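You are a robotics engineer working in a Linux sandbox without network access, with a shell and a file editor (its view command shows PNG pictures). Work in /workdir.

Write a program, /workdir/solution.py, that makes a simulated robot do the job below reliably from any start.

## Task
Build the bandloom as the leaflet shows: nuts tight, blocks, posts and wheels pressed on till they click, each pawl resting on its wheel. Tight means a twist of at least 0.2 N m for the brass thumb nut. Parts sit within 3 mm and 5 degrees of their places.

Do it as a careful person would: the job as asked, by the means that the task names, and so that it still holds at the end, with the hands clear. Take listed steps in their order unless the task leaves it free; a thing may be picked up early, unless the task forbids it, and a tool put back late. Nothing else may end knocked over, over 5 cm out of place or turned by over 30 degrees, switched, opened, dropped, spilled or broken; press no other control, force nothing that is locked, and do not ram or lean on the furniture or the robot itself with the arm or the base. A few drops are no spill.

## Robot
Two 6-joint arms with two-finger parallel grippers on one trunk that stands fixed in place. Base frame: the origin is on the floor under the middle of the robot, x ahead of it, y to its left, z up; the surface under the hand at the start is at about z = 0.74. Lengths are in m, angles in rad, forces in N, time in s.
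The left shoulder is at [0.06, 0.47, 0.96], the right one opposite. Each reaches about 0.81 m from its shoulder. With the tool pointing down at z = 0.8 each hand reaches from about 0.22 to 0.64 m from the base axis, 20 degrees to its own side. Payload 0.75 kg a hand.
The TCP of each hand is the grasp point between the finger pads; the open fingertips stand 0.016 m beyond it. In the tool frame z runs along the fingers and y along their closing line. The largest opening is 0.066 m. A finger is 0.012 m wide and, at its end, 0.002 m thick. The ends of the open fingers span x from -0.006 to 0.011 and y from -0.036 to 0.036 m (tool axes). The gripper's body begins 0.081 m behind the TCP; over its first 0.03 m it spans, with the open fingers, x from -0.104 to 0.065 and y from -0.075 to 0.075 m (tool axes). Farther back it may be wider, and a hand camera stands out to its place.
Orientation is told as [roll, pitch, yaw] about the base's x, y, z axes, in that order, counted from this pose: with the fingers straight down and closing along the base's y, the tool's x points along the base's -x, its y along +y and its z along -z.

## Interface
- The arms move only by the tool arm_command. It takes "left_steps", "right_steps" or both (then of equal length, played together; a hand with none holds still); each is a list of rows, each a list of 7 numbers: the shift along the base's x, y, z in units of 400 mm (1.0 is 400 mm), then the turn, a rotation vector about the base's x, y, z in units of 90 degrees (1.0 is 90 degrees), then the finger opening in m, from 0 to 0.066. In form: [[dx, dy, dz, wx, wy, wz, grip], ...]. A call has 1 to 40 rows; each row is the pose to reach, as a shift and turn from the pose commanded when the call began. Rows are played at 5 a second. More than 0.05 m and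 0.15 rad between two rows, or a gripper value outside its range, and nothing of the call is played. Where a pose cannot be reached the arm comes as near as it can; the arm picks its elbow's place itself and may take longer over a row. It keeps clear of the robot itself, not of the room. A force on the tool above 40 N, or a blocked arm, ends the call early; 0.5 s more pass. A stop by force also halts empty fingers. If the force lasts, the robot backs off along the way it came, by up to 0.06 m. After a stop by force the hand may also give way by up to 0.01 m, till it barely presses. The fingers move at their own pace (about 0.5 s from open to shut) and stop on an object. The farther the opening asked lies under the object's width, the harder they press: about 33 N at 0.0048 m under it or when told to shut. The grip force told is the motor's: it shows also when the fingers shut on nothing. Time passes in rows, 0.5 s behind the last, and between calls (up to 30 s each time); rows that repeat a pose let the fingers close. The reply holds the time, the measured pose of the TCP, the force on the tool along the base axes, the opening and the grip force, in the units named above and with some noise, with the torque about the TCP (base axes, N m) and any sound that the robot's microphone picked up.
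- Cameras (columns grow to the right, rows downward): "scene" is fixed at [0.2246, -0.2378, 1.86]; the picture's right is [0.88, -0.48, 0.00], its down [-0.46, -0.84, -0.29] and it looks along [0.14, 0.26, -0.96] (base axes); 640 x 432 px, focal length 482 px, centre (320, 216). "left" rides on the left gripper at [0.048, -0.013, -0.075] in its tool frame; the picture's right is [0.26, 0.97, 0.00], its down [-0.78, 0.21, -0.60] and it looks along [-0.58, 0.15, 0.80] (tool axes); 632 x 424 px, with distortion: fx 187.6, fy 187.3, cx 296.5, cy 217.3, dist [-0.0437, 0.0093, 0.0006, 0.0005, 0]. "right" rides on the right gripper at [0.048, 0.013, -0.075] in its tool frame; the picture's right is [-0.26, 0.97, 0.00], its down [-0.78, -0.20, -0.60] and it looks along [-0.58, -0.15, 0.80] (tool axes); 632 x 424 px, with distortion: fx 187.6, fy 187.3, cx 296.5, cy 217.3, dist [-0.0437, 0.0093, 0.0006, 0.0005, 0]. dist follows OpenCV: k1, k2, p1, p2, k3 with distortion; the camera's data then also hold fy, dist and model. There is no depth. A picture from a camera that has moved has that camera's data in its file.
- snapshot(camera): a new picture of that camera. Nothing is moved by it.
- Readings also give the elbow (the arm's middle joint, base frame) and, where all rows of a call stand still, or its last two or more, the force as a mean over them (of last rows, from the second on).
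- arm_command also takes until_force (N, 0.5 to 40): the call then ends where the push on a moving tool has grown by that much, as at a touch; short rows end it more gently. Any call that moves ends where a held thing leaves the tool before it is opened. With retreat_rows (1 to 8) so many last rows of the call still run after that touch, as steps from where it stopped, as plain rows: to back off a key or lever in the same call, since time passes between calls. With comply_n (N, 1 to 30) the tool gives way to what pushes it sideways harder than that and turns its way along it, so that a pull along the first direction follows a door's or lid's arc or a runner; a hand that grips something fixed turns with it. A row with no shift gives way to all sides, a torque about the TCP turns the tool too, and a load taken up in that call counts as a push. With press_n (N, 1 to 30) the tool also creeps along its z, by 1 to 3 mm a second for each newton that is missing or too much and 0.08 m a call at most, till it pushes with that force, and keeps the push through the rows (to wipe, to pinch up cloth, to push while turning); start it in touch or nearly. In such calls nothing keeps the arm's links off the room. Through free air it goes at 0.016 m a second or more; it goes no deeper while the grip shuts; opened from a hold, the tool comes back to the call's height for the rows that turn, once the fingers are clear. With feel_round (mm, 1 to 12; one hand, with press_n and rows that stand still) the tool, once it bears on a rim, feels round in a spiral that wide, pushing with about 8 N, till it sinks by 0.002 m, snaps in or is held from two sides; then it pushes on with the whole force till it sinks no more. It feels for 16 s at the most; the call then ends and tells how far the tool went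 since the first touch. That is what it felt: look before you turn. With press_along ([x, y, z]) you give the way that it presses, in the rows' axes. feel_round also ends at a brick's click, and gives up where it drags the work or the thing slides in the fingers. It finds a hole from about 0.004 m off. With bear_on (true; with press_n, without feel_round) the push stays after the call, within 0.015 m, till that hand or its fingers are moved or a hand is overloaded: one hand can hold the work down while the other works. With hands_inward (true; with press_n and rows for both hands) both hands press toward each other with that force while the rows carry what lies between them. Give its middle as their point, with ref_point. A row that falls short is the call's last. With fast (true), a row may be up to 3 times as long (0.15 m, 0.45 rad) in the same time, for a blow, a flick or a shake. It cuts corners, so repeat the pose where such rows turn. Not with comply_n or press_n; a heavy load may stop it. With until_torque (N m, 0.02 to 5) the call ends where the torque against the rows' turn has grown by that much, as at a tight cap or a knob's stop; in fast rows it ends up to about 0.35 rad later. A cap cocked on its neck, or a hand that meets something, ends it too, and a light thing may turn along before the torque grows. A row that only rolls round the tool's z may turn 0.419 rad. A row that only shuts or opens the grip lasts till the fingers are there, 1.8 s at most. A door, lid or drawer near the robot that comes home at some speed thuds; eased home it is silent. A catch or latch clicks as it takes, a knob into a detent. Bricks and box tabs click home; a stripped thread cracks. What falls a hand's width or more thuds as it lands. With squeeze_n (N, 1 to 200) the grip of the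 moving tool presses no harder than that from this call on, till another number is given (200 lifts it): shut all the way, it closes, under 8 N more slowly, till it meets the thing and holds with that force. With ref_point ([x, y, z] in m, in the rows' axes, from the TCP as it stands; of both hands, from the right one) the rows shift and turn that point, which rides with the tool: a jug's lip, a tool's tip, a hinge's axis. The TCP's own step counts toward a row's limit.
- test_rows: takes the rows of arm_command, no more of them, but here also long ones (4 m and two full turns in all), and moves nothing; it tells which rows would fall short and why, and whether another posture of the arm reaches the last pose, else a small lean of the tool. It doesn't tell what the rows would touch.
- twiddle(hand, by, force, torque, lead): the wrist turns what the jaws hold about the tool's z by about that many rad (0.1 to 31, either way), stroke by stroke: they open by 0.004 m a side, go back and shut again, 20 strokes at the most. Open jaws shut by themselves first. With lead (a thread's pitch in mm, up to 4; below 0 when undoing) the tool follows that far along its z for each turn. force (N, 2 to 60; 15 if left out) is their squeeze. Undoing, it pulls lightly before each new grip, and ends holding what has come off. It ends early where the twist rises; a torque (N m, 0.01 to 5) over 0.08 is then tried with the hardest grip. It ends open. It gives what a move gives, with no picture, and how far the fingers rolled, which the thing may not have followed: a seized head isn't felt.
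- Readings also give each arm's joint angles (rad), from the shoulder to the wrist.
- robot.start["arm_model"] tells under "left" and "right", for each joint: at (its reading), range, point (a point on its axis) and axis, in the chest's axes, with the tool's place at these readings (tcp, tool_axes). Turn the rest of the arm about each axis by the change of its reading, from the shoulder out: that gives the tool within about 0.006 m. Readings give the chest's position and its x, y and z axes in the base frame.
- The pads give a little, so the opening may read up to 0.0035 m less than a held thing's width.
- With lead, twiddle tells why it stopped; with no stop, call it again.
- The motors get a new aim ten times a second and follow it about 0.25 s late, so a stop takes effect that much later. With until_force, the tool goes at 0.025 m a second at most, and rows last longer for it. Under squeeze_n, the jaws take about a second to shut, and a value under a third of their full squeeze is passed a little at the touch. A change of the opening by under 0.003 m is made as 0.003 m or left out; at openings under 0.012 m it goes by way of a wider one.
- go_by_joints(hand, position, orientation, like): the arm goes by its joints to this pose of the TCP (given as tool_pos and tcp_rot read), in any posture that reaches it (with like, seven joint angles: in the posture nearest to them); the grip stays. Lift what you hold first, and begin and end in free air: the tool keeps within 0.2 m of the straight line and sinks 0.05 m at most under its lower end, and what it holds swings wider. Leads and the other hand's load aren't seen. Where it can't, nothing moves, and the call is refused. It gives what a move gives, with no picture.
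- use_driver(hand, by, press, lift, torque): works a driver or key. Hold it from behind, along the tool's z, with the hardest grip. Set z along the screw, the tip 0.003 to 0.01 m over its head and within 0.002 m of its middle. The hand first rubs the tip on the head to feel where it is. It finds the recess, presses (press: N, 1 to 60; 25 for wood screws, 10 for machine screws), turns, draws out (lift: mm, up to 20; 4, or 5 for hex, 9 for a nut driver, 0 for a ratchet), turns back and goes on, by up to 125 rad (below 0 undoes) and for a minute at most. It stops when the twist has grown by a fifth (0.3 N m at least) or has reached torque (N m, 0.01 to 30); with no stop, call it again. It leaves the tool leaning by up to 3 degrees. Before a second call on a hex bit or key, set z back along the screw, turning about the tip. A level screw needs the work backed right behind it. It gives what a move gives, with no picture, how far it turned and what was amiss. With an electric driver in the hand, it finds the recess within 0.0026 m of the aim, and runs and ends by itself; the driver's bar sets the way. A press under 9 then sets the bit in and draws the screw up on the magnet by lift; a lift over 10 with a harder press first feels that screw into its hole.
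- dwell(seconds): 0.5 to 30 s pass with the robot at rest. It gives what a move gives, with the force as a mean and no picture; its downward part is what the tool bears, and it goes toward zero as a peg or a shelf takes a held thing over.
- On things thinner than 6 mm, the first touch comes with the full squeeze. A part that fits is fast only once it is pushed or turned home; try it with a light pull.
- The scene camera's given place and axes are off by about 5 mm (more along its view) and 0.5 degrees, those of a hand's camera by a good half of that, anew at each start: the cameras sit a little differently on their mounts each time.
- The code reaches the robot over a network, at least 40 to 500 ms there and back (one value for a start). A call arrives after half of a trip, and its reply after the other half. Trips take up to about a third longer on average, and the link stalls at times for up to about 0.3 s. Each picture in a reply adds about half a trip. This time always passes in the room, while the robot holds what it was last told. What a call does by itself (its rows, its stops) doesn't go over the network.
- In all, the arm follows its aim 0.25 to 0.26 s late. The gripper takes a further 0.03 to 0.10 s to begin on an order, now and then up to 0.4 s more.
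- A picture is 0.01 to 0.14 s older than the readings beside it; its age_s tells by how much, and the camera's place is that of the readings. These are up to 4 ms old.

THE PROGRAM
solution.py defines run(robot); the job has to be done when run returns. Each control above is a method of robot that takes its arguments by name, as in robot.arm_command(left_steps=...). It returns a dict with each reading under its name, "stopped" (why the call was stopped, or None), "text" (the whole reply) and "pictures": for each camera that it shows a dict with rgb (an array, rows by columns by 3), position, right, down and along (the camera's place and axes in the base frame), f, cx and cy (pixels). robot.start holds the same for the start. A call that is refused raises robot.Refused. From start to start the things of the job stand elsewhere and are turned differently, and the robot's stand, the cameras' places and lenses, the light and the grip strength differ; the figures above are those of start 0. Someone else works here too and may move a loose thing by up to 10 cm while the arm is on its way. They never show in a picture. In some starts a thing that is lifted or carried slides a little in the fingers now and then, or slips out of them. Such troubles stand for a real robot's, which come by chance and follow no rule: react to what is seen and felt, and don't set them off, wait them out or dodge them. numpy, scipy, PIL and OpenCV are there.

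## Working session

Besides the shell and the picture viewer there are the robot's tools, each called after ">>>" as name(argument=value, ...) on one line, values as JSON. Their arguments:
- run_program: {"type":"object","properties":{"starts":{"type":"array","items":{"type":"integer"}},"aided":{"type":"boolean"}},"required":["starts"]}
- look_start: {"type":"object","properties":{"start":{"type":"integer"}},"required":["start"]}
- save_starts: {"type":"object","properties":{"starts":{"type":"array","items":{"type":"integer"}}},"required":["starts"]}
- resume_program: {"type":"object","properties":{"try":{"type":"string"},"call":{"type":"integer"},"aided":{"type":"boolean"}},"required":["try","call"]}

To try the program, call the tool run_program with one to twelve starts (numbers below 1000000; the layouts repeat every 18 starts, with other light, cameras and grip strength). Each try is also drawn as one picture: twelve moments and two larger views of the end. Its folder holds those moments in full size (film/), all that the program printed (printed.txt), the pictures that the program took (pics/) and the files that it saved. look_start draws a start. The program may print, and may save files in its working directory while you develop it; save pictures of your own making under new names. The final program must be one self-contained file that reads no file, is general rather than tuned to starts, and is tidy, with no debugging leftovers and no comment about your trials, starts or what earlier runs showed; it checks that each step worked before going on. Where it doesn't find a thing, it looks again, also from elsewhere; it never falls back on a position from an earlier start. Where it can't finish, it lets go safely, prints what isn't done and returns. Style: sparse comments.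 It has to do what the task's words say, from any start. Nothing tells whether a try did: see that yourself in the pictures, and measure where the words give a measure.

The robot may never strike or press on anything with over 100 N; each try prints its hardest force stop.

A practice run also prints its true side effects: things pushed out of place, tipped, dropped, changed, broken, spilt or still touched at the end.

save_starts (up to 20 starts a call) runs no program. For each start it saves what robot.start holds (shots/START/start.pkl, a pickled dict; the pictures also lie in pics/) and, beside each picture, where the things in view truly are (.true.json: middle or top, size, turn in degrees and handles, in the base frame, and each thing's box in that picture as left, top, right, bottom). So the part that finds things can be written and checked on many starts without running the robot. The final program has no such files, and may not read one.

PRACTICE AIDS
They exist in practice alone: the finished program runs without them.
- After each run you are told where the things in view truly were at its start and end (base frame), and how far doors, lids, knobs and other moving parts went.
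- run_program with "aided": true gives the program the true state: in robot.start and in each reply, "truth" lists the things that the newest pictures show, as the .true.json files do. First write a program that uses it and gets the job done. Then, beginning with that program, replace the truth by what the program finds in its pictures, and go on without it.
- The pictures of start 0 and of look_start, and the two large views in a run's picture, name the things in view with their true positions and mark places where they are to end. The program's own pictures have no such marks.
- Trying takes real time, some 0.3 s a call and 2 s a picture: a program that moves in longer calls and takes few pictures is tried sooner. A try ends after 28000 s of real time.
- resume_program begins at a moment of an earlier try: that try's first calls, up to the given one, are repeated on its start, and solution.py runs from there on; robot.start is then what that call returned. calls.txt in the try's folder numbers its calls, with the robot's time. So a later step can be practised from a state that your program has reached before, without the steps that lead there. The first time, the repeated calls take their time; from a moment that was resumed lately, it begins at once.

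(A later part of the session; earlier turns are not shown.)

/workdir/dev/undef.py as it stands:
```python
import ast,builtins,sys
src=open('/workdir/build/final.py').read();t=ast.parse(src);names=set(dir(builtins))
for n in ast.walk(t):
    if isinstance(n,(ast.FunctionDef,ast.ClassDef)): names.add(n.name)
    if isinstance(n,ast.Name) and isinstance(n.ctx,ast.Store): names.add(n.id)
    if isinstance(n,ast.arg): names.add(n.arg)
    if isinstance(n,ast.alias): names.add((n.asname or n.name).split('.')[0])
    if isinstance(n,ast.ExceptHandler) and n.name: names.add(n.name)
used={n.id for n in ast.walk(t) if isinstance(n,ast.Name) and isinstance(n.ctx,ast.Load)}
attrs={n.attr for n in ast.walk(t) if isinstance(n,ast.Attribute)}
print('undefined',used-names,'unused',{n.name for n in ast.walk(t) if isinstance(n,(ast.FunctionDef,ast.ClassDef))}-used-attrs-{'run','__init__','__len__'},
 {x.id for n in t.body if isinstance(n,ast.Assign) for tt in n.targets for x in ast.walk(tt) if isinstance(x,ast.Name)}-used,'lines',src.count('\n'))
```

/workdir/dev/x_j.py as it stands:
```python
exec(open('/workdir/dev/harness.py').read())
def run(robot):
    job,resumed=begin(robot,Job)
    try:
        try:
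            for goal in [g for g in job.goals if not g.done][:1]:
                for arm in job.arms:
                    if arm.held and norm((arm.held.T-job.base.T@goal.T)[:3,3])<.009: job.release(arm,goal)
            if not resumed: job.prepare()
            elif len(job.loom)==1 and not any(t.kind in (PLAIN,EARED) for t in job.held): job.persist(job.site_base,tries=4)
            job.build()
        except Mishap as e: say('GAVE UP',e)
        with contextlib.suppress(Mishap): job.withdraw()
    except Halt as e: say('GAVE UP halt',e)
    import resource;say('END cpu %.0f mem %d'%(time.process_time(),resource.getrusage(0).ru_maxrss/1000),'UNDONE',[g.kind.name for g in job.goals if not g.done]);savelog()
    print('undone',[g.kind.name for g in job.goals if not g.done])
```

>>> run_program(starts=[36,37,38,39,40,41])

```text
start 36: the program ran to its end; ended at 8 s after 9 calls; force stops 0; side effects: none; picture: runs/043_start36/film.png
truly, at the start (base frame, m): band loom base middle [0.53, 0.092, 0.779], turned -90.0 degrees; eared loom side middle [0.431, 0.501, 0.793], turned 174.0 degrees; plain loom side middle [0.495, 0.367, 0.786], turned 180.0 degrees; notched brace middle [0.559, -0.226, 0.76], turned 0.0 degrees; round warp beam middle [0.558, -0.109, 0.771], turned -90.0 degrees; notched brace middle [0.593, -0.264, 0.76], turned -4.0 degrees; round warp beam middle [0.558, -0.171, 0.771], turned -90.0 degrees; orange pawl middle [0.357, -0.269, 0.755], turned 180.0 degrees; orange pawl middle [0.394, -0.363, 0.752], turned -107.0 degrees; white rigid heddle middle [0.555, 0.289, 0.794], turned -90.0 degrees; yellow weft bobbin middle [0.444, -0.389, 0.755], turned 178.0 degrees; brass thumb nut middle [0.359, 0.233, 0.756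], turned 171.0 degrees; brass thumb nut middle [0.311, 0.344, 0.749], turned 175.0 degrees; black ratchet wheel middle [0.313, 0.107, 0.762], turned 105.0 degrees; black ratchet wheel middle [0.334, -0.192, 0.763], turned -144.0 degrees; bearing block middle [0.38, -0.073, 0.756], turned 170.0 degrees
truly, at the end (base frame, m): band loom base middle [0.53, 0.092, 0.779], turned -90.0 degrees; eared loom side middle [0.431, 0.501, 0.793], turned 174.0 degrees; plain loom side middle [0.495, 0.367, 0.786], turned 180.0 degrees; notched brace middle [0.559, -0.226, 0.76], turned 0.0 degrees; round warp beam middle [0.558, -0.109, 0.771], turned -90.0 degrees; notched brace middle [0.593, -0.264, 0.76], turned -4.0 degrees; round warp beam middle [0.558, -0.171, 0.771], turned -90.0 degrees; orange pawl middle [0.357, -0.269, 0.755], turned 180.0 degrees; orange pawl middle [0.394, -0.363, 0.752], turned -107.0 degrees; white rigid heddle middle [0.555, 0.289, 0.794], turned -90.0 degrees; yellow weft bobbin middle [0.444, -0.389, 0.755], turned 178.0 degrees; brass thumb nut middle [0.359, 0.233, 0.756], turned 171.0 degrees; brass thumb nut middle [0.311, 0.344, 0.749], turned 175.0 degrees; black ratchet wheel middle [0.313, 0.107, 0.762], turned 105.0 degrees; black ratchet wheel middle [0.334, -0.192, 0.763], turned -144.0 degrees; bearing block middle [0.38, -0.073, 0.756], turned 170.0 degrees
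undone ['plain side', 'eared side', 'nut', 'nut', 'brace', 'brace', 'beam', 'beam', 'block', 'block', 'block', 'block', 'wheel', 'wheel', 'pawl', 'pawl', 'post', 'post', 'bobbin', 'heddle']

start 37: the program ran to its end; ended at 7 s after 9 calls; force stops 0; side effects: none; picture: runs/043_start37/film.png
truly, at the start (base frame, m): band loom base middle [0.525, 0.2, 0.779], turned -90.0 degrees; eared loom side middle [0.478, 0.648, 0.793], turned -151.0 degrees; plain loom side middle [0.49, 0.475, 0.786], turned -180.0 degrees; notched brace middle [0.555, -0.118, 0.76], turned 0.0 degrees; round warp beam middle [0.554, -0.001, 0.771], turned -90.0 degrees; notched brace middle [0.555, -0.164, 0.76], turned 0.0 degrees; round warp beam middle [0.554, -0.063, 0.771], turned -90.0 degrees; orange pawl middle [0.353, -0.162, 0.755], turned -180.0 degrees; orange pawl middle [0.378, 0.028, 0.755], turned -95.0 degrees; white rigid heddle middle [0.55, 0.397, 0.794], turned -90.0 degrees; yellow weft bobbin middle [0.322, -0.256, 0.767], turned -6.0 degrees; brass thumb nut middle [0.384, 0.411, 0.756], turned -78.0 degrees; brass thumb nut middle [0.34, 0.251, 0.756], turned 172.0 degrees; black ratchet wheel middle [0.32, 0.062, 0.763], turned -21.0 degrees; black ratchet wheel middle [0.309, -0.096, 0.761], turned 60.0 degrees; bearing block middle [0.322, 0.169, 0.756], turned -90.0 degrees
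truly, at the end (base frame, m): band loom base middle [0.525, 0.2, 0.779], turned -90.0 degrees; eared loom side middle [0.478, 0.648, 0.793], turned -151.0 degrees; plain loom side middle [0.49, 0.475, 0.786], turned -180.0 degrees; notched brace middle [0.555, -0.118, 0.76], turned 0.0 degrees; round warp beam middle [0.554, -0.001, 0.771], turned -90.0 degrees; notched brace middle [0.555, -0.164, 0.76], turned 0.0 degrees; round warp beam middle [0.554, -0.063, 0.771], turned -90.0 degrees; orange pawl middle [0.353, -0.162, 0.755], turned -180.0 degrees; orange pawl middle [0.378, 0.028, 0.755], turned -95.0 degrees; white rigid heddle middle [0.55, 0.397, 0.794], turned -90.0 degrees; yellow weft bobbin middle [0.322, -0.256, 0.767], turned -6.0 degrees; brass thumb nut middle [0.384, 0.411, 0.756], turned -78.0 degrees; brass thumb nut middle [0.34, 0.251, 0.756], turned 172.0 degrees; black ratchet wheel middle [0.32, 0.062, 0.763], turned -21.0 degrees; black ratchet wheel middle [0.309, -0.096, 0.761], turned 60.0 degrees; bearing block middle [0.322, 0.169, 0.756], turned -90.0 degrees
undone ['plain side', 'eared side', 'nut', 'nut', 'brace', 'brace', 'beam', 'beam', 'block', 'block', 'block', 'block', 'wheel', 'wheel', 'pawl', 'pawl', 'post', 'post', 'bobbin', 'heddle']

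start 38: the program ran to its end; ended at 9 s after 9 calls; force stops 0; side effects: none; picture: runs/043_start38/film.png
truly, at the start (base frame, m): band loom base middle [0.576, 0.15, 0.779], turned -90.0 degrees; eared loom side middle [0.578, 0.576, 0.793], turned -163.0 degrees; plain loom side middle [0.54, 0.425, 0.786], turned 180.0 degrees; notched brace middle [0.605, -0.168, 0.76], turned 0.0 degrees; round warp beam middle [0.604, -0.051, 0.771], turned -90.0 degrees; notched brace middle [0.605, -0.214, 0.76], turned 0.0 degrees; round warp beam middle [0.604, -0.113, 0.771], turned -90.0 degrees; orange pawl middle [0.403, -0.212, 0.755], turned -180.0 degrees; orange pawl middle [0.381, -0.279, 0.755], turned 147.0 degrees; white rigid heddle middle [0.6, 0.347, 0.794], turned -90.0 degrees; yellow weft bobbin middle [0.561, -0.287, 0.776], turned 66.0 degrees; brass thumb nut middle [0.373, 0.28, 0.756], turned -4.0 degrees; brass thumb nut middle [0.355, 0.405, 0.749], turned -13.0 degrees; black ratchet wheel middle [0.381, -0.071, 0.763], turned -173.0 degrees; black ratchet wheel middle [0.48, -0.284, 0.763], turned -112.0 degrees; bearing block middle [0.366, 0.231, 0.756], turned 3.0 degrees
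truly, at the end (base frame, m): band loom base middle [0.576, 0.15, 0.779], turned -90.0 degrees; eared loom side middle [0.578, 0.576, 0.793], turned -163.0 degrees; plain loom side middle [0.54, 0.425, 0.786], turned 180.0 degrees; notched brace middle [0.605, -0.168, 0.76], turned 0.0 degrees; round warp beam middle [0.604, -0.051, 0.771], turned -90.0 degrees; notched brace middle [0.605, -0.214, 0.76], turned 0.0 degrees; round warp beam middle [0.604, -0.113, 0.771], turned -90.0 degrees; orange pawl middle [0.403, -0.212, 0.755], turned -180.0 degrees; orange pawl middle [0.381, -0.279, 0.755], turned 147.0 degrees; white rigid heddle middle [0.6, 0.347, 0.794], turned -90.0 degrees; yellow weft bobbin middle [0.561, -0.287, 0.776], turned 66.0 degrees; brass thumb nut middle [0.373, 0.28, 0.756], turned -4.0 degrees; brass thumb nut middle [0.355, 0.405, 0.749], turned -13.0 degrees; black ratchet wheel middle [0.381, -0.071, 0.763], turned -173.0 degrees; black ratchet wheel middle [0.48, -0.284, 0.763], turned -112.0 degrees; bearing block middle [0.366, 0.231, 0.756], turned 3.0 degrees
undone ['plain side', 'eared side', 'nut', 'nut', 'brace', 'brace', 'beam', 'beam', 'block', 'block', 'block', 'block', 'wheel', 'wheel', 'pawl', 'pawl', 'post', 'post', 'bobbin', 'heddle']

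start 39: the program ran to its end; ended at 7 s after 9 calls; force stops 0; side effects: none; picture: runs/043_start39/film.png
truly, at the start (base frame, m): band loom base middle [0.526, 0.2, 0.779], turned -90.0 degrees; eared loom side middle [0.535, 0.632, 0.793], turned 29.0 degrees; plain loom side middle [0.49, 0.475, 0.786], turned 180.0 degrees; notched brace middle [0.555, -0.118, 0.76], turned 0.0 degrees; round warp beam middle [0.554, -0.001, 0.771], turned -90.0 degrees; notched brace middle [0.554, -0.151, 0.76], turned -175.0 degrees; round warp beam middle [0.554, -0.063, 0.771], turned -90.0 degrees; orange pawl middle [0.353, -0.162, 0.755], turned -180.0 degrees; orange pawl middle [0.406, -0.255, 0.752], turned -101.0 degrees; white rigid heddle middle [0.55, 0.397, 0.794], turned -90.0 degrees; yellow weft bobbin middle [0.478, -0.216, 0.776], turned -90.0 degrees; brass thumb nut middle [0.306, 0.387, 0.75], turned -145.0 degrees; brass thumb nut middle [0.325, 0.313, 0.756], turned 100.0 degrees; black ratchet wheel middle [0.322, -0.09, 0.763], turned 69.0 degrees; black ratchet wheel middle [0.307, 0.147, 0.761], turned -121.0 degrees; bearing block middle [0.369, 0.089, 0.756], turned 0.0 degrees
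truly, at the end (base frame, m): band loom base middle [0.526, 0.2, 0.779], turned -90.0 degrees; eared loom side middle [0.535, 0.632, 0.793], turned 29.0 degrees; plain loom side middle [0.49, 0.475, 0.786], turned 180.0 degrees; notched brace middle [0.555, -0.118, 0.76], turned 0.0 degrees; round warp beam middle [0.554, -0.001, 0.771], turned -90.0 degrees; notched brace middle [0.554, -0.151, 0.76], turned -175.0 degrees; round warp beam middle [0.554, -0.063, 0.771], turned -90.0 degrees; orange pawl middle [0.353, -0.162, 0.755], turned -180.0 degrees; orange pawl middle [0.406, -0.255, 0.752], turned -101.0 degrees; white rigid heddle middle [0.55, 0.397, 0.794], turned -90.0 degrees; yellow weft bobbin middle [0.478, -0.216, 0.776], turned -90.0 degrees; brass thumb nut middle [0.306, 0.387, 0.75], turned -145.0 degrees; brass thumb nut middle [0.325, 0.313, 0.756], turned 100.0 degrees; black ratchet wheel middle [0.322, -0.09, 0.763], turned 69.0 degrees; black ratchet wheel middle [0.307, 0.147, 0.761], turned -121.0 degrees; bearing block middle [0.369, 0.089, 0.756], turned 0.0 degrees
undone ['plain side', 'eared side', 'nut', 'nut', 'brace', 'brace', 'beam', 'beam', 'block', 'block', 'block', 'block', 'wheel', 'wheel', 'pawl', 'pawl', 'post', 'post', 'bobbin', 'heddle']

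start 40: the program ran to its end; ended at 10 s after 9 calls; force stops 0; side effects: none; picture: runs/043_start40/film.png
truly, at the start (base frame, m): band loom base middle [0.525, 0.15, 0.779], turned -90.0 degrees; eared loom side middle [0.535, 0.577, 0.793], turned -14.0 degrees; plain loom side middle [0.49, 0.425, 0.786], turned 180.0 degrees; notched brace middle [0.555, -0.168, 0.76], turned 0.0 degrees; round warp beam middle [0.554, -0.051, 0.771], turned -90.0 degrees; notched brace middle [0.555, -0.214, 0.76], turned 0.0 degrees; round warp beam middle [0.554, -0.113, 0.771], turned -90.0 degrees; orange pawl middle [0.353, -0.212, 0.755], turned 180.0 degrees; orange pawl middle [0.302, -0.058, 0.746], turned 84.0 degrees; white rigid heddle middle [0.55, 0.347, 0.794], turned -90.0 degrees; yellow weft bobbin middle [0.462, -0.258, 0.776], turned -54.0 degrees; brass thumb nut middle [0.329, 0.152, 0.756], turned -16.0 degrees; brass thumb nut middle [0.383, 0.243, 0.756], turned 174.0 degrees; black ratchet wheel middle [0.352, -0.062, 0.763], turned -90.0 degrees; black ratchet wheel middle [0.352, -0.264, 0.763], turned -158.0 degrees; bearing block middle [0.409, -0.306, 0.751], turned 127.0 degrees
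truly, at the end (base frame, m): band loom base middle [0.525, 0.15, 0.779], turned -90.0 degrees; eared loom side middle [0.535, 0.577, 0.793], turned -14.0 degrees; plain loom side middle [0.49, 0.425, 0.786], turned 180.0 degrees; notched brace middle [0.555, -0.168, 0.76], turned 0.0 degrees; round warp beam middle [0.554, -0.051, 0.771], turned -90.0 degrees; notched brace middle [0.555, -0.214, 0.76], turned 0.0 degrees; round warp beam middle [0.554, -0.113, 0.771], turned -90.0 degrees; orange pawl middle [0.353, -0.212, 0.755], turned 180.0 degrees; orange pawl middle [0.302, -0.058, 0.746], turned 84.0 degrees; white rigid heddle middle [0.55, 0.347, 0.794], turned -90.0 degrees; yellow weft bobbin middle [0.462, -0.258, 0.776], turned -54.0 degrees; brass thumb nut middle [0.329, 0.152, 0.756], turned -16.0 degrees; brass thumb nut middle [0.383, 0.243, 0.756], turned 174.0 degrees; black ratchet wheel middle [0.352, -0.062, 0.763], turned -90.0 degrees; black ratchet wheel middle [0.352, -0.264, 0.763], turned -158.0 degrees; bearing block middle [0.409, -0.306, 0.751], turned 127.0 degrees
undone ['plain side', 'eared side', 'nut', 'nut', 'brace', 'brace', 'beam', 'beam', 'block', 'block', 'block', 'block', 'wheel', 'wheel', 'pawl', 'pawl', 'post', 'post', 'bobbin', 'heddle']

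start 41: the program ran to its end; ended at 8 s after 9 calls; force stops 0; side effects: none; picture: runs/043_start41/film.png
truly, at the start (base frame, m): band loom base middle [0.525, 0.1, 0.779], turned -90.0 degrees; eared loom side middle [0.49, 0.489, 0.793], turned -180.0 degrees; plain loom side middle [0.49, 0.375, 0.786], turned -180.0 degrees; notched brace middle [0.555, -0.218, 0.76], turned 0.0 degrees; round warp beam middle [0.554, -0.101, 0.771], turned -90.0 degrees; notched brace middle [0.67, -0.279, 0.76], turned 5.0 degrees; round warp beam middle [0.554, -0.163, 0.771], turned -90.0 degrees; orange pawl middle [0.353, -0.262, 0.755], turned -180.0 degrees; orange pawl middle [0.428, -0.357, 0.751], turned -75.0 degrees; white rigid heddle middle [0.55, 0.297, 0.794], turned -90.0 degrees; yellow weft bobbin middle [0.348, -0.114, 0.776], turned 153.0 degrees; brass thumb nut middle [0.352, 0.129, 0.756], turned 165.0 degrees; brass thumb nut middle [0.3, 0.35, 0.747], turned -165.0 degrees; black ratchet wheel middle [0.32, 0.069, 0.763], turned -75.0 degrees; black ratchet wheel middle [0.308, -0.192, 0.761], turned 118.0 degrees; bearing block middle [0.369, -0.187, 0.756], turned 54.0 degrees
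truly, at the end (base frame, m): band loom base middle [0.525, 0.1, 0.779], turned -90.0 degrees; eared loom side middle [0.49, 0.489, 0.793], turned -180.0 degrees; plain loom side middle [0.49, 0.375, 0.786], turned -180.0 degrees; notched brace middle [0.555, -0.218, 0.76], turned 0.0 degrees; round warp beam middle [0.554, -0.101, 0.771], turned -90.0 degrees; notched brace middle [0.67, -0.279, 0.76], turned 5.0 degrees; round warp beam middle [0.554, -0.163, 0.771], turned -90.0 degrees; orange pawl middle [0.353, -0.262, 0.755], turned -180.0 degrees; orange pawl middle [0.428, -0.357, 0.751], turned -75.0 degrees; white rigid heddle middle [0.55, 0.297, 0.794], turned -90.0 degrees; yellow weft bobbin middle [0.348, -0.114, 0.776], turned 153.0 degrees; brass thumb nut middle [0.352, 0.129, 0.756], turned 165.0 degrees; brass thumb nut middle [0.3, 0.35, 0.747], turned -165.0 degrees; black ratchet wheel middle [0.32, 0.069, 0.763], turned -75.0 degrees; black ratchet wheel middle [0.308, -0.192, 0.761], turned 118.0 degrees; bearing block middle [0.369, -0.187, 0.756], turned 54.0 degrees
undone ['plain side', 'eared side', 'nut', 'nut', 'brace', 'brace', 'beam', 'beam', 'block', 'block', 'block', 'block', 'wheel', 'wheel', 'pawl', 'pawl', 'post', 'post', 'bobbin', 'heddle']
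```

```bash
cd /workdir; cat runs/043_start36/trace.txt | cut -c1-300 | head -40; ls runs | tail -8
```

```text
[3] MISHAP BUG Traceback (most recent call last):
  File "solution.py", line 2602, in persist
    return action(*details)
  File "solution.py", line 1836, in survey
    mat, plate, leaflet = find_layout(scene)
                          ~~~~~~~~~~~^^^^^^^
  File "solution.py", line 994, in find_layout
    mat = find_slab(views, SHEET, TABLE, (0.5, 0.1), (0.12, 0.22), (-0.24, 0.24), (-1.5, 0, -1.5))
  File "solution.py", line 975, in find_slab
    maps, (a, b, _) = [cv2.blur(tones(view.rgb) @ np.float32(inward), (3, 3)) for view in views], kind.shape.hi - kind.shape.middle
                                                                                          ^^^^^
TypeError: 'View' object is not iterable

[6] MISHAP BUG Traceback (most recent call last):
  File "solution.py", line 2602, in persist
    return action(*details)
  File "solution.py", line 1836, in survey
    mat, plate, leaflet = find_layout(scene)
                          ~~~~~~~~~~~^^^^^^^
  File "solution.py", line 994, in find_layout
    mat = find_slab(views, SHEET, TABLE, (0.5, 0.1), (0.12, 0.22), (-0.24, 0.24), (-1.5, 0, -1.5))
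  File "solution.py", line 975, in find_slab
    maps, (a, b, _) = [cv2.blur(tones(view.rgb) @ np.float32(inward), (3, 3)) for view in views], kind.shape.hi - kind.shape.middle
                                                                                          ^^^^^
TypeError: 'View' object is not iterable

[9] MISHAP BUG Traceback (most recent call last):
  File "solution.py", line 2602, in persist
    return action(*details)
  File "solution.py", line 1836, in survey
    mat, plate, leaflet = find_layout(scene)
                          ~~~~~~~~~~~^^^^^^^
  File "solution.py", line 994, in find_layout
    mat = find_slab(views, SHEET, TABLE, (0.5, 0.1), (0.12, 0.22), (-0.24, 0.24), (-1.5, 0, -1.5))
  File "solution.py", line 975, in find_slab
    maps, (a, b, _) = [cv2.blur(tones(view.rgb) @ np.float32(inward), (3, 3)) for view in views], kind.shape.hi - kind.shape.middle
                                                                                          ^^^^^
TypeError: 'View' object is not iterable

[9] GAVE UP 'View' object is not iterable
040_start34
040_start35
043_start36
043_start37
043_start38
043_start39
043_start40
043_start41
```

```bash
cd /workdir; cat src/f_find.py src/e_calibrate.py; cat dev/dry.py; cat dev/sv.py; sed -n 58,104p src/i_eyes.py
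```

```text
# ---------------------------------------------------------------- finding parts

CELL, LAYER = 0.003, 0.007


def level_at(things, xy):
    """The height of the table, the mat, the base or a flange on it at these places."""
    xy = np.asarray(xy)[..., :2]
    z = np.full(xy.shape[:-1], TABLE)
    for t in things:
        flange = t.kind in SIDES and not t.in_hand and t.T[2, 2] > 0.999 and t.T[2, 3] > MAT + 0.01
        if flange or t.kind in (SHEET, PLATE, BASE):
            p, (lo, hi) = (xy - t.T[:2, 3]) @ t.T[:2, :2], FLANGE if flange else (t.shape.lo[:2], t.shape.hi[:2])
            z = np.where(((p > lo) & (p < hi)).all(-1), np.maximum(t.T[2, 3] + 0.0096 * flange, z), z)
    return z


def overlap(a, b):
    """How deep two things reach into one another."""
    apart = norm(apply(a.T, a.shape.middle) - apply(b.T, b.shape.middle)) - a.shape.radius - b.shape.radius
    if apart > 0:
        return -apart
    a, b = sorted((a, b), key=lambda t: t.shape.radius)
    P = np.r_[a.shape.skin(0.004), [h.mean(0) for h in a.shape.hulls]]
    return -b.shape.distance(apply(inv(b.T) @ a.T, P)).min()


def best_views(views, thing, things, count):
    """The views that show the thing largest and clearest, with weights."""
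    P = thing.shape.skin(thing.shape.radius / 2)
    P = apply(thing.T, P[::len(P) // 12 + 1] * 0.7 + thing.kind.centre * 0.3)
    rays = [P - v.T[:3, 3] for v in views]
    worth = np.array([np.minimum(v.f[0] / np.linalg.norm(ray, axis=1), 1300) * (unit(ray) @ v.T[:3, 2] > 0.4) * (0.5 - unit(ray)[:, 2]) * v.open_to(P)
                      for v, ray in zip(views, rays)])
    order = np.argsort(-worth.mean(1))[:2 * count]
    worth = np.array([worth[i] * views[i].open_to(P, in_front(views[i], thing, things)) for i in order])
    worth = worth.mean(1) * (worth > 0).mean(1)
    keep = [i for i in np.argsort(-worth)[:count] if worth[i] > 0]
    return [views[order[i]] for i in keep], worth[keep] / (worth[keep].sum() + 1e-9)


@functools.cache
def attitudes(kind, leaning, spacing):
    """Poses in which the kind lies on the level 0 with its centre over the origin: firmly, or in any way."""
    ups = list(kind.ups if leaning else kind.ups[:max(kind.stands, 1)])
    for tilt in (0.33, 0.66) if leaning else ():
        for up, a in itertools.product(kind.ups, np.arange(0, 2 * PI, 0.35 / tilt)):
            u = swing(EZ, up) @ expm([tilt * np.cos(a), tilt * np.sin(a), 0]) @ EZ
            if (kind.same[:, :3, :3] @ u @ np.transpose(ups)).max() < np.cos(0.25):
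                ups.append(u)
    poses = []
    for u in ups:
        span = 2 * PI / np.sum(kind.same[:, :3, :3] @ u @ u > 0.9999)
        yaws = np.linspace(0, span, int(span * kind.shape.radius / spacing) + 1 if span > 1 else 1, endpoint=False)
        poses.append(kind.resting(u, yaws, np.zeros((len(yaws), 2)), 0.0))
    return np.concatenate(poses)


def rate(thing, views, things):
    """Notes how well the pictures bear out the thing's edges, from 0 to 1."""
    total, count = 0.0, 0.0
    for v in views:
        e = Edges(v, thing.shape, thing.T, in_front(v, thing, things), not thing.in_hand)
        if len(e) > 2:
            good = e.match(*e.place(thing.T)[1:3], 1.3)[2]
            total, count = total + good @ (1 + e.outline) / 2, count + np.sum(1 + e.outline) / 2
    thing.fit = total / (count + 8)
    return thing.fit


def fitted(thing, T, views, things, prior, sigmas=(3, 2.5, 2, 2, 1.5, 1.2), shape=None):
    """A copy of the thing, fitted to the views from the pose T on."""
    trial, things = copy.copy(thing), [t for t in things if t is not thing]
    trial.T, trial.shape = T, shape or thing.shape
    adjust([(v, trial) for v in views], [[trial]], prior, sigmas, things)
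    rate(trial, views, things)
    return trial


def fittest(things):
    return max(things, key=lambda t: t.fit)


def sharpen(thing, views, things, prior):
    """Fits a toothed part anew, with its teeth."""
    for _ in range(2 if thing.kind.fine else 0):
        best = fittest(fitted(thing, T, views, things, prior, (3, 2.5, 2, 1.5, 1.2, 1), thing.kind.fine) for T in thing.T @ PHASES)
        thing.T, thing.fit = thing.kind.nearest(best.T, thing.T), best.fit


def refine(thing, views, things):
    found = fitted(thing, thing.T, views, things, spread((0.004, min(0.2, 0.008 / thing.shape.radius))))
    thing.T, thing.fit = found.T, found.fit
    return thing


def alike(kind, A, B, tolerance):
    return abs(apply(kind.nearest(A, B), kind.shape.corners) - apply(B, kind.shape.corners)).max() < tolerance


def seek(kind, poses, shifts, views, things, tries=4, worth=lambda thing: thing.fit):
    """The best fitting thing among these poses, all near one place, and shifts of them."""
    views, weights = best_views(views, Thing(kind, poses[0]), things, 5)
    if not views:
        return None
    scores = sum(w * edge_scores(v, kind.shape, poses, shifts, 2, 40 + int(250 * kind.shape.radius)) for v, w in zip(views, weights))
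    tried, found = [], []
    for i in np.argsort(-scores.max(1))[:12 * tries]:
        T = moved(poses[i], shifts[np.argmax(scores[i])])
        if len(found) < tries and not any(alike(kind, T, U, 0.006) for U in tried):
            found.append(refine(Thing(kind, T), views, things))
            tried += [T, found[-1].T]
    return max(found, key=worth)


def seek_near(thing, views, things):
    """A list with the thing in it, if the views show it shifted or tilted a little, or a pawl swung round on its pin."""
    def worth(found):
        return found.fit - 50 * max(strain(found, things) - 0.003, 0)

    kind, rng = thing.kind, np.random.default_rng(0)
    x = rng.normal(0, np.repeat([0.007 + kind.shape.radius / 8, min(0.25, 0.015 / kind.shape.radius)], 3), (2500, 6))
    x[:, 5] *= 8 if kind is PAWL else 1
    x *= rng.random(x.shape) < np.linspace(0, 0.7, len(x))[:, None]
    poses = thing.T @ nudged(np.eye(4), np.r_[x[:1], x[x.any(1)]])
    found = seek(kind, poses, box_of(0.003, 0.003, (-0.003, 0, 0.003)), views, things, 8, worth)
    log('say', '  near', found and '%.2f %.2f' % (found.fit, worth(found)), found and mm(diff(found.T, thing.T), 0))  #dbg
    return [found] if found and worth(found) > 0.5 else []


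def box_of(reach, step, heights=(0,)):
    across = np.arange(-reach, reach + step / 2, step)
    return grid(across, across, heights)


def rested(kind, T, things):
    """The pose near T in which the thing lies lowest on the table, the mat and the base."""
    centre, P = apply(T, kind.centre), apply(T, kind.shape.skin(kind.shape.radius / 8))
    P = P[P[:, 2] < P[:, 2].min() + 0.02]
    A = np.c_[np.ones(len(P)), (P - centre)[:, 1], (centre - P)[:, 0]]
    rise, a, b = linprog((1, 0, 0), -A, P[:, 2] - level_at(things, P), bounds=[(None, None)] + [(-0.3, 0.3)] * 2).x
    return nudged(pose(p=centre), np.array([0, 0, rise, a, b, 0])) @ pose(p=-centre) @ T


def grey_of(view, things):
    """The mat's tones in this view, or as its camera last saw them."""
    mat, eye = things[0], view.arm or view
    P = apply(mat.T, grid(np.arange(-8, 9), np.arange(-21, 22), [0]) * 0.02)
    P = P[view.open_to(P, [t.solid for t in things[1:]]) & (unit(P - view.T[:3, 3]) @ view.T[:3, 2] > 0.4)]
    if len(P) > 20:
        eye.grey = np.median(tones(sample(view.rgb, view.project(P))), 0)
    return getattr(eye, 'grey', np.array([0, 0, 4.7]))


def colours(tone):
    """Two maps from tones that are relative to the mat's: red less yellow, and black."""
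    warmth, green, light = np.moveaxis(tone, -1, 0)
    rose = green - 0.36 * warmth
    red = np.minimum(rose / 0.09 + 2.8 * (warmth - 0.45).clip(0), (warmth + 0.5 * light - 0.17) / 0.28)
    yellow = np.minimum(-rose / 0.09 - 0.35, (warmth - 0.33) / 0.22)
    return np.dstack([red.clip(0, 1) - yellow.clip(0, 1), (-light - warmth.clip(0)).clip(-1, 1)])


class Relief:
    """What the views agree on at each height over a part of the table: level edges (two layers), redness and darkness."""

    def __init__(self, views, things, lo, hi, top=0.09):
        self.lo, self.things = np.array(lo), things
        self.size = X, Y = (np.ceil((hi - self.lo) / (4 * CELL)) * 4).astype(int)
        ground = np.float32(grid(np.arange(X), np.arange(Y), [0]) * CELL + np.r_[lo, 0]).reshape(X, Y, 3)
        level = np.float32(level_at(things, ground))
        ground = cv2.resize(ground, (Y // 4, X // 4), interpolation=cv2.INTER_AREA)
        sums = np.zeros((int(top / LAYER) + 1, 5, X, Y), np.float32)
        for v in views:
            picture = cv2.GaussianBlur(v.rgb.astype(np.float32), (0, 0), 0.8)
            hues, picture = colours(tones(picture) - grey_of(v, things)), np.sqrt(picture + 12) * 16
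            for k, layer in enumerate(sums):
                ground[..., 2] = MAT + k * LAYER
                ray, (uv, flow) = ground - v.T[:3, 3], v.flow(ground.astype(float))
                far = np.linalg.norm(ray, axis=-1)
                w = v.open_to(ground.reshape(-1, 3)).reshape(far.shape) * (ray @ v.T[:3, 2] > 0.4 * far)
                w = w * np.minimum(v.f[0] / far, 900) * (ray[..., 2] / far) ** 2
                uv, flow, w = (cv2.resize(np.float32(x), (Y, X)) for x in (uv, flow[..., 2, :], w))
                uv += flow * (level - np.float32(MAT))[..., None]
                seen, hue = (cv2.remap(np.float32(x), uv, None, cv2.INTER_LINEAR) for x in (picture, hues))
                gx, gy = cv2.Sobel(seen, -1, 0, 1, scale=1 / 8), cv2.Sobel(seen, -1, 1, 0, scale=1 / 8)
                a, b, c = (cv2.transform(x, np.full((1, 3), 1 / 3)) for x in (gx * gx, gy * gy, gx * gy))
                s = w * strength(0.6 * np.sqrt(a + b)) / (a + b + 1e-6)
                layer += [(b - a) * s, -2 * c * s, w * hue[..., 0], w * hue[..., 1], w]
        self.maps = sums[:, :4] / (sums[:, 4:] + 100)
        for layer in self.maps:
            layer[:2] = [cv2.GaussianBlur(x, (0, 0), 0.6) - cv2.blur(x, (13, 13)) for x in layer[:2]]
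        for t in things:
            self.erase(t)

    def cells(self, P):
        return np.round(np.c_[P[:, :2] - self.lo, P[:, 2] - level_at(self.things, P)] / (CELL, CELL, LAYER)).astype(int)

    def erase(self, thing):
        """Takes a known thing's edges and colour out of the maps."""
        c = (self.cells(apply(thing.T, thing.shape.P))[:, None] + grid(*[(-1, 0, 1)] * 3)).reshape(-1, 3)
        x, y, z = c[((c >= 0) & (c < np.r_[self.size, len(self.maps)])).all(1)].T
        self.maps[z, :2, x, y] *= 0.2
        if thing.kind in KINDS + [LEAFLET]:
            mask = np.zeros(self.size, np.uint8)
            for hull in thing.shape.hulls:
                cv2.fillConvexPoly(mask, cv2.convexHull(np.int32(self.cells(apply(thing.T, hull))[:, 1::-1])), 1)
            self.maps[:max(z, default=0) + 2, 0 if thing.kind is LEAFLET else 2:] *= 1 - cv2.dilate(mask, np.ones((3, 3)))

    def taps(self, kind, T, tint=1):
        """Where the maps should show the kind at the pose T: rows of x, y, height, map and weight."""
        s, (colour, weight, _) = kind.shape, LOOKS[kind]
        P, t = apply(T, s.P), s.T @ T[:3, :3].T
        total = np.cumsum(s.length * s.exposed * (abs(t[:, 2]) < 0.4) * np.where(np.maximum(s.N1 @ T[2, :3], s.N2 @ T[2, :3]) > 0.3, 1, 0.3))
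        n = 24 + int(300 * s.radius)
        i = np.searchsorted(total, (np.arange(n) + 0.5) / n * total[-1])
        rows = [np.c_[P[i], np.full(n, k), w / n] for k, w in enumerate((t[i, 0] ** 2 - t[i, 1] ** 2, 2 * t[i, 0] * t[i, 1]))]
        Q = apply(T, s.skin(min(0.004, s.radius / 6)))
        Q = Q[np.argsort(-Q[:, 2])]
        spot, first = np.unique(np.round(Q[:, :2] / CELL), axis=0, return_index=True)
        around = (spot[:, None] + 2 * np.array([(1, 0), (-1, 0), (0, 1), (0, -1)])).reshape(-1, 2)
        around = around[~np.isin(around @ (1000, 1), spot @ (1000, 1))]
        for R, w in ((Q[first] * (1, 1, 0.8), tint * weight), (np.c_[around * CELL, np.full(len(around), 0.005)], -0.5 * tint * weight)):
            R = R[np.linspace(0, len(R) - 1, n).astype(int)]
            rows.append(np.c_[R, np.full(n, colour), np.full(n, w / n)])
        return np.concatenate(rows)

    def support(self, thing):
        """How well the maps bear the thing out."""
        origin = thing.centre * (1, 1, 0) + level_at(self.things, thing.centre) * EZ
        rows = self.taps(thing.kind, moved(thing.T, -origin))
        x, y, z = np.round((rows[:, :3] + np.r_[origin[:2] - self.lo, 0]) / (CELL, CELL, LAYER)).astype(int).clip(0, np.r_[self.size, len(self.maps)] - 1).T
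        return self.maps[z, rows[:, 3].astype(int), x, y] @ rows[:, 4]

    def places(self, kind, count, tint=1):
        """The poses of firm rest at which the maps show the kind best."""
        poses, (X, Y), n = attitudes(kind, False, 0.007), self.size, int(1.3 * kind.shape.radius / CELL) + 4
        maps = np.pad(self.maps, ((0, 0), (0, 0), (n, n), (n, n)))
        best, which = np.full((X, Y), -1, np.float32), np.zeros((X, Y), int)
        for k, T in enumerate(poses):
            score, rows = np.zeros((X, Y), np.float32), self.taps(kind, T, tint)
            for (x, y, z, m), w in zip(np.round(rows[:, :4] / (CELL, CELL, LAYER, 1)).astype(int), rows[:, 4]):
                score = cv2.scaleAdd(maps[min(z, len(maps) - 1), m, n + x:n + x + X, n + y:n + y + Y], w, score)
            which[score > best], best = k, np.maximum(best, score)
        for _ in range(count):
            i, j = best_of(best)
            xy = self.lo + CELL * np.array([i, j])
            yield moved(poses[which[i, j]], np.r_[xy, level_at(self.things, xy)]), best[i, j]
            best[max(i - 4, 0):i + 5, max(j - 4, 0):j + 5] = -1


def variants(kind, T, things, leaning):
    """Poses and shifts to try for a thing that lies about at T."""
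    centre = apply(T, kind.centre)
    if kind.shape.radius < 0.06:
        poses = moved(attitudes(kind, leaning, 0.005), centre * (1, 1, 0) + level_at(things, centre) * EZ)
        return poses, box_of(0.007, 0.0035, (-0.006, 0, 0.005, 0.01) if leaning else (-0.005, 0, 0.005))
    middle = pose(p=apply(T, kind.shape.middle))
    turns = turn(EZ, grid((0, PI) if len(kind.same) == 1 else (0,), (0, -0.025, 0.025)).sum(1))
    poses = [rested(kind, U, things) for U in middle @ turns @ inv(middle) @ T]
    rolls = expm(np.multiply.outer((0, -0.07, 0.07) + (-0.15, 0.15) * leaning, T[:3, 0]))
    poses = np.concatenate([pose(rolls @ U[:3, :3], U[:3, 3]) for U in poses])
    return poses, grid(np.arange(-3, 4) * 0.004, np.arange(-4, 5) * 0.003, (-0.004, 0, 0.004)) @ turn(EZ, heading(T[:3, 0]))[:3, :3].T


def strain(thing, things):
    """How far the thing floats, or reaches into others."""
    P = apply(thing.T, thing.shape.skin(max(0.004, thing.shape.radius / 12)))
    depths = [overlap(thing, t) + 0.01 * (t.kind is thing.kind and norm(t.centre - thing.centre) < 0.008) for t in things if t is not thing and t.kind is not SHEET]
    return abs(max([(level_at(things, P) - P[:, 2]).max()] + depths))


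def find(kinds, views, things, lo, hi, doubt=0.3, duds=()):
    """Adds to the things those of these kinds that they lack, as far as the views show them between two corners.
< truncated lines 277-323 >
...ghtness."""
    r, g, b = np.moveaxis(np.log(rgb + np.float32(8)), -1, 0)
    return np.stack([r - b, r - g, (r + g + b) / 3], -1)


def find_slab(views, kind, level, middle, reach, yaws, inward):
    """The flat rectangular thing near `middle` whose tones step by `inward` across its rim."""
    def scores(options, bands):
        T, total, count = kind.resting(kind.ups[0], options[:, 2], options[:, :2], level).astype(np.float32), 0, 1
        for view, tone in zip(views, maps):
            for depths in bands:
                P = np.stack([apply(T, np.float32(rim + normal * d)) for d in depths])
                shown = view.open_to(P).all(0) & (unit(P[0] - np.float32(view.T[:3, 3])) @ np.float32(view.T[:3, 2]) > 0.4)
                total = total + np.tanh(np.subtract(*sample(tone, view.project(P)))) * shown
                count = count + shown
        return (total / count).mean(1)

    maps, (a, b, _) = [cv2.blur(tones(view.rgb) @ np.float32(inward), (3, 3)) for view in views], kind.shape.hi - kind.shape.middle
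    s = np.linspace(-0.95, 0.95, 14)[:, None]
    normal = np.repeat([EX, -EX, EY, -EY], len(s), 0)
    rim = kind.shape.middle + normal * (a, b, 0) + np.concatenate([s * b * EY] * 2 + [s * a * EX] * 2)
    best = np.r_[middle, np.mean(yaws)]
    for span, step, bands in ((np.r_[reach, np.ptp(yaws) / 2], (0.014, 0.014, 0.06), ((-0.012, 0.012), (-0.05, 0.025))[:2 - (kind is LEAFLET)]),
                              ((0.02, 0.02, 0.06), (0.005, 0.005, 0.015), ((-0.006, 0.006),))):
        options = best + grid(*[np.arange(-int(r / d), int(r / d) + 1) * d for r, d in zip(span, step)])
        best = options[np.argmax(np.concatenate([scores(part, bands) for part in np.array_split(options, 10)]))]
    poses = kind.resting(kind.ups[0], best[2], best[:2], level) @ pose(p=grid([0], np.arange(-5, 6) * 0.01 * (kind is SHEET), [0]))
    shifts = box_of(0.006, 0.002)
    i, j = best_of(sum(edge_scores(view, kind.shape, poses, shifts, 1 + 2 * bool(view.arm), 400) for view in views))
    thing = Thing(kind, moved(poses[i], shifts[j]))
    adjust([(view, thing) for view in views], [[thing]], spread((0.005, 0.005, 0, 0, 0, 0.02)), (2, 1.5, 1))
    return thing


def find_layout(views):
    """The mat, the base's plate and the leaflet; the first view is the scene camera's."""
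    mat = find_slab(views, SHEET, TABLE, (0.5, 0.1), (0.12, 0.22), (-0.24, 0.24), (-1.5, 0, -1.5))
    return (mat, find_slab(views, PLATE, MAT, mat.T[:2, 3], (0.1, 0.12), (0, PI), (0, 4, 0)),
            find_slab(views[:1], LEAFLET, TABLE, mat.T[:2, 3] + (0.31, 0), (0.06, 0.17), (-0.33, 0.33), (-3, 0, 0.5)))


def fit_mount(arm, views):
    """Finds how the camera sits on the hand from the fingers in its pictures."""
    copies, pairs, score = [copy.copy(v) for v in views if v.gap > 0.06][:4], [], 0
    places, shifts = grid(*[np.arange(-0.009, 0.01, 0.003)] * 3), grid(*[(-0.001, 0, 0.001)] * 3)
    for v in copies:
        v.T, v.covered, v.maps = arm.mount, np.zeros_like(v.covered), {}
        for shape, T in hand_solids(np.eye(4), v.gap)[1:]:
            pairs.append((v, Thing(LIMBS[shape], T)))
            score += edge_scores(v, shape, moved(T, places), shifts, 3, 60)
    i, j = best_of(score)
    for v in copies:
        v.T = moved(arm.mount, -places[i] - shifts[j])
    adjust(pairs, [copies], spread((0.003, 0.004)), (5, 4, 3, 3, 2, 2, 1.5, 1.5, 1))
    arm.errors[12:18] = arm.usual[12:18] = diff(copies[0].T, arm.mount)


def sensitivity(arm, views):
    """How the views' poses change with each of the arm's errors."""
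    q = np.array([v.q for v in views])
    T = arm.camera(q)
    return np.stack([diff(arm.camera(q, arm.errors + d), T).ravel() * 1e4 for d in np.eye(len(SPREAD)) * 1e-4], 1)


def align_roughly(arm, views, scene, mat, base):
    """Fits the arm's errors so that its pictures, laid out on the table, are like the scene camera's."""
    cell, shape = 0.006, (72, 176)
    ground = apply(mat.T, (grid(*map(np.arange, shape), [0]) - (35.5, 87.5, 0)) * cell)
    ground[:, 2] = level_at([mat, base], ground)
    model, known = tones(sample(scene.rgb, scene.project(ground))), scene.open_to(ground)
    loose = SPREAD + 0.015 * np.isin(np.arange(len(SPREAD)), (6, 7, 11))
    for blur in (4, 4, 4, 3, 3, 3, 2, 2, 2, 1.4, 1.4, 1, 1, 1):
        H, b = np.diag(loose ** -2), (arm.usual - arm.errors) / loose ** 2
        for v, J in zip(views, sensitivity(arm, views).reshape(len(views), 6, -1)):
            v.T = arm.camera(v.q)
            ray = ground - v.T[:3, 3]
            seen = (known & v.open_to(ground) & (unit(ray) @ v.T[:3, 2] > 0.35)) * unit(ray)[:, 2] ** 2
            layers = np.c_[tones(sample(v.rgb, v.project(ground))), model, np.ones(len(ground))] * seen[:, None]
            layers = cv2.GaussianBlur(layers.reshape(shape + (7,)).astype(np.float32), (0, 0), blur)
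            layers = layers[..., :6] / (layers[..., 6:] + 1e-6)
            layers -= np.average(layers.reshape(-1, 6), 0, seen + 1e-9)
            layers *= np.tile((1, 1, 0.6), 2) / np.sqrt(np.average(layers.reshape(-1, 6) ** 2, 0, seen + 1e-9) + 1e-4)
            i = np.flatnonzero(seen)[::3]
            slope = np.stack(np.gradient(layers[..., :3] + layers[..., 3:], 2 * cell, axis=(0, 1)), -1).reshape(-1, 3, 2)[i] @ mat.T[:3, :2].T
            slope[..., 2] = -(slope * ray[i, None]).sum(-1) / ray[i, 2:]
            A = np.concatenate([slope, np.cross(ray[i, None], slope)], -1).reshape(-1, 6)
            r = (layers[..., :3] - layers[..., 3:]).reshape(-1, 3)[i]
            w = np.repeat(seen[i] / (0.15 + (r * r).sum(1)), 3) * 0.3 / blur ** 2
            H += J.T @ (A.T * w) @ A @ J
            b += J.T @ A.T @ (w * r.ravel())
        arm.errors += 1.3 * np.linalg.solve(H, b)
    for v in views:
        v.T = arm.camera(v.q)


def calibrate(arms, views, scene, marks, scenery, sigmas):
    """Fits the arms' errors, the views and the things in `marks` to one another."""
    owned = [[v for v in views if v.arm is arm] for arm in arms]
    models = [sensitivity(arm, own) for arm, own in zip(arms, owned)]
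    priors = [(J * SPREAD ** 2) @ J.T + spread(*[WOBBLE] * len(own)) for J, own in zip(models, owned)]
    offsets = [np.concatenate([diff(v.T, arm.camera(v.q)) for v in own]) + J @ (arm.errors - arm.usual)
               for arm, own, J in zip(arms, owned, models)]
    prior = block_diag(*priors, spread((0.006, 0.01), *[FLAT if t.kind in (SHEET, PLATE, BASE) else (0.004, 0.05) for t in marks]))
    offset = np.concatenate(offsets + [diff(scene.T, scene.told), np.zeros(6 * len(marks))])
    views = sum(owned, []) + [scene]
    pairs = [(v, t) for v in views for t in marks if t.kind in (SHEET, PLATE, BASE) or norm(t.centre - v.T[:3, 3]) < 0.15 + 2 * t.shape.radius or v is scene]
    x, _, fits = adjust(pairs, [[member] for member in views + marks], prior, sigmas, scenery, offset)
    for arm, J, C, part in zip(arms, models, priors, np.split(x, np.cumsum([len(J) for J in models]))):
        arm.errors = arm.usual + SPREAD ** 2 * (J.T @ np.linalg.solve(C, part))
    return fits
# kinematic dry run of the job on cached layouts: no pictures, ideal arms
from ds import *
import loom,io
BUF=io.StringIO();loom.BUF=BUF
exec(open('/workdir/dev/harness.py').read().replace("open('trace.txt','a')","BUF"),loom.__dict__)
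loom.HOOKS['checkpoint']=lambda *a:0
N=dict(calls=0,rows=0,looks=0)
def play(s,aims,grip=None,**how):
    s.grip=s.grip if grip is None else float(np.clip(grip,0,WIDEST));N['calls']+=1;N['rows']+=len(aims)
    s.gap=max(s.grip,getattr(s,'want',.0056)) if s.grip==0 else s.grip;s.aim=aims[-1];s.stopped=None;s.heard+=['snap']*(s.grip<.016 and not s.held and getattr(s,'pressing',0));return True
glide0=Arm.glide
def glide(s,path,*a,**k):
    glide0(s,path,*a,**k);s.q=s.aim=path[-1]
    if slack(s.q)<-.02: loom.say('OUT OF RANGE',s.side,s.q)
    return True
def sweep(s,path,*a,**k):
    return roll(s,path[-1][5],path[-1])
Arm.sweep=sweep
def roll(s,to,aim=None,*a,**k):
    aim=s.aim if aim is None else aim
    if s.grip==0: s.turned=getattr(s,'turned',0)+to-s.aim[5]
    s.q=np.r_[aim[:5] if s.grip==0 else s.q[:5],to];s.aim=np.r_[aim[:5],to];s.torque=np.array([0,0,.1+.5*max(0,getattr(s,'turned',0)-37)]);N['calls']+=1;return True
screw0=Builder.screw
def screw(s,goal):
    for arm in s.arms: arm.turned=0;arm.want=.025
    screw0(s,goal)
    for arm in s.arms: arm.turned=0
Builder.screw=screw;Arm.roll=roll;Arm.go_by_joints=lambda s,q:setattr(s,'q',q)
Arm.play,Arm.glide=play,glide;Arm.snapshot=lambda s:None
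def count(*a,**k): N['looks']+=1
loom.rate=lambda t,*a:1
route0=loom.route
def route(arm,q,room,*a):
    p=route0(arm,q,room,*a)
    if p is None: loom.say('NOROUTE slack %.2f'%slack(q),'clear',[round(room.clearance([s]),3) for s in arm.solids(arm.q)[:-1]],[round(room.clearance([s]),3) for s in arm.solids(q)[:-1]],arm.q.round(1),q.round(1))
    return p
loom.route=route
close0=Builder.close
def close(s,arm,t,G,w): arm.want=w;close0(s,arm,t,G,w)
Builder.close=close;drag0=Builder.drag
def drag(s,*a): s.arms[0].want=.0056;drag0(s,*a)
Builder.drag=drag
Builder.take_stock=lambda s:[s.park(a) for a in s.arms]
for name in ('look','look_in_hand','look_across','find_loom'): setattr(Builder,name,count)
def picture(*a): loom.say('  posted');raise Blocked()
Builder.picture=picture
def inspect(s,goal,arm=None):
    goal.aside=.002;goal.out=.006*(goal.kind is NUT and not any(getattr(a,'turned',0)>37 for a in s.arms));goal.spin=0
    if goal.kind is PAWL:
        goal.k=getattr(goal,'k',0)+1;goal.out=.003*(goal.k==1);goal.spin=.1*np.sign(goal.T[0,3])*(goal.k<3)
Builder.inspect=inspect;home0=Builder.press_home
def home(s,goal):
    for a in s.arms: a.pressing=1
    home0(s,goal)
    for a in s.arms: a.pressing=0
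Builder.press_home=home
loom.HOOKS['mishap']=lambda e:(fails.append(str(e) if isinstance(e,Mishap) else loom.traceback.format_exc()[-300:]),loom.say('MISHAP',e))
def make(n):
    arms,scene,things,views=cached(n,'found');job=Job(arms[0].robot);job.arms=arms;job.things=things;job.scene=scene;job.loom=[t for t in things if t.kind is BASE]
    for a in arms: a.heard=job.heard;a.q=a.joints(pose(expm(-1.1*a.sign*EZ)@DOWN,(.18,.23*a.sign,1)))
    for t in job.loose():
        if t.shape.radius<.06 and strain(t,[x for x in things if x.kind in (SHEET,BASE)])>.001 and lowest([t.solid])<level_at(things,t.centre): t.T=moved(t.T,EZ*(level_at(things,t.centre)-lowest([t.solid])).clip(0,.004))
    return job
if __name__=='__main__':
  for n in map(int,sys.argv[1:]):
    job=make(n);t0=time.process_time();BUF.truncate(0);BUF.seek(0);N.update(calls=0,rows=0,looks=0);fails=[]
    try: job.persist(job.site_base,tries=4)
    except Mishap as e: fails.append('SITE')
    for goal in job.goals:
        try: job.persist(job.place,goal,keep=goal.kind,tries=5)
        except Mishap as e:
            fails.append('GAVE UP');loom.say('FAIL',e)
            t=goal.thing or next((a.held for a in job.arms if a.held),None) or (job.loose(goal.kind)+[None])[0]
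            for a in job.arms: a.held=None;a.gap=WIDEST;a.q=a.joints(pose(expm(-1.1*a.sign*EZ)@DOWN,(.18,.23*a.sign,1)))
            if t: fails[-1]+=' %s %s%s'%(t.kind.name,t.centre.round(2),t.T[2,:3].round(1));t.in_hand=False;t.T=job.base.T@goal.T;job.loom.append(t)
    txt=BUF.getvalue();open('/tmp/dry%d.txt'%n,'w').write(txt)
    print(n,'%.0fs'%(time.process_time()-t0),*N.values(),'base',job.base.T[:2,3].round(3),'%.0f'%np.degrees(heading(job.base.T[:3,0])),'str %.1f'%job.stretch(job.base.T),'site',txt.count('site'),'closes',txt.count('close'),'oor',txt.count('OUT OF'),fails,flush=True)
# sv.py RUN:start ... : survey scene overlay and the calibration
from ck import *
ims=[]
for a in sys.argv[1:]:
    run,s=a.split(':');d=glob.glob('/workdir/runs/%03d_start%s'%(int(run),s))[0]
    job,views=loom.undump(d+'/survey.pkl')
    print(s,'mat',job.things[0].T[:3,3],'%.1f'%np.degrees(heading(job.things[0].T[:3,0])),'base',job.base.T[:3,3],'%.1f'%np.degrees(heading(job.base.T[:3,0])))
    for arm in job.arms: print('   ',mm(arm.errors[:18]/SPREAD[:18]/1e3))
    print('    fits',' '.join('%.0f'%(100*rate(job.things[0],[v],job.things)) for v in views),'|',' '.join('%.0f'%(100*rate(job.base,[v],job.things)) for v in views))
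    ims.append(label(overlay(job.scene,job.things,1.2,gamma=.9),s))
mont(ims,'/tmp/a.png',2)
                thing.T = rested(thing.kind, thing.T, self.things)
                arm.held, arm.load, arm.stopped, thing.in_hand, thing.lost = None, 0.0, 'empty', False, True
                raise Mishap(f'the {thing.kind.name} slipped out')
        if arm.stopped:
            raise Mishap(f'the {arm.side} arm stopped: {arm.stopped}')

    def travel(self, arm, T, grip=None, floor=TABLE):
        arm.bias, arm.gap, arm.watching = np.eye(4), arm.gap if grip is None else grip, False
        path = route(arm, arm.joints(T), self.room(arm=arm, floor=floor))
        if path is None:
            raise Blocked(f'no way for the {arm.side} arm')
        arm.glide(path, grip=grip)
        self.check(arm)
        if norm((arm.tool() - T)[:3, 3]) > 0.009 and norm(arm.force) < 12:
            log('say', 'ADRIFT', arm.side, mm(diff(arm.tool(), T)))  #dbg
            arm.aim, arm.adrift = arm.q + arm.lead(arm.q, 0), 1.0
            self.line(arm, T)

    def line(self, arm, T, speed=0.01, **how):
        arm.glide(list(arm.joints(between(arm.tool(), T, np.array([0.5, 1])))), speed, **how)
        self.check(arm)

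    def settle(self, arm, T, tolerance=0.0008, tries=3):
        arm.settle(arm.joints(T), tolerance, tries)
        self.check(arm)

    def park(self, arm, floor=TABLE):
        T = pose(expm(-1.1 * arm.sign * EZ) @ DOWN, (0.18, 0.23 * arm.sign, 1.0))
        if not arm.held and norm(arm.tool()[:3, 3] - T[:3, 3]) > 0.03:
            self.travel(arm, T, floor=floor)
        if not arm.held and arm.adrift:
            arm.go_by_joints(arm.joints(T))

    def overview(self):
        """A picture from the scene camera."""
        view = View(self.robot.snapshot(camera='scene')['pictures']['scene'])
        view.T = self.scene.T if self.scene else view.T
        view.cover([solid for arm in self.arms for solid in arm.solids()])
        return view

    def tour(self, arm, spots, count, height, seen=None, variety=0.3):
        """Pictures of the spots from so many places, with the hand above the height; `seen` adds up how well each was shown."""
        seen, views = np.zeros(len(spots)) if seen is None else seen, []
        hand = np.concatenate([apply(T, shape.corners) for shape, T in hand_solids(np.eye(4), WIDEST)])
        R, own = STANCES[self.rng.integers(len(STANCES), size=4000)], spots[np.argsort(-arm.sign * spots[:, 1])[:len(spots) * 3 // 5 + 1]]
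        xy = own[self.rng.integers(len(own), size=len(R)), :2] + self.rng.normal(0, 0.04, (len(R), 2))
        T = pose(R, np.c_[xy, height + 0.02 - (R[:, 2] @ hand.T).min(1) + self.rng.exponential(0.03, len(R)) * (height < 0.82)])
```

```bash
cd /workdir; sed -i 's/mat, plate, leaflet = find_layout(scene)/mat, plate, leaflet = find_layout([scene])/' src/i_eyes.py; python build.py dev/x_j.py; python dev/undef.py; rm -rf runs/043_start*; python -m pyflakes build/loom.py 2>/dev/null | head
```

```text
undefined set() unused set() set() lines 2616
```

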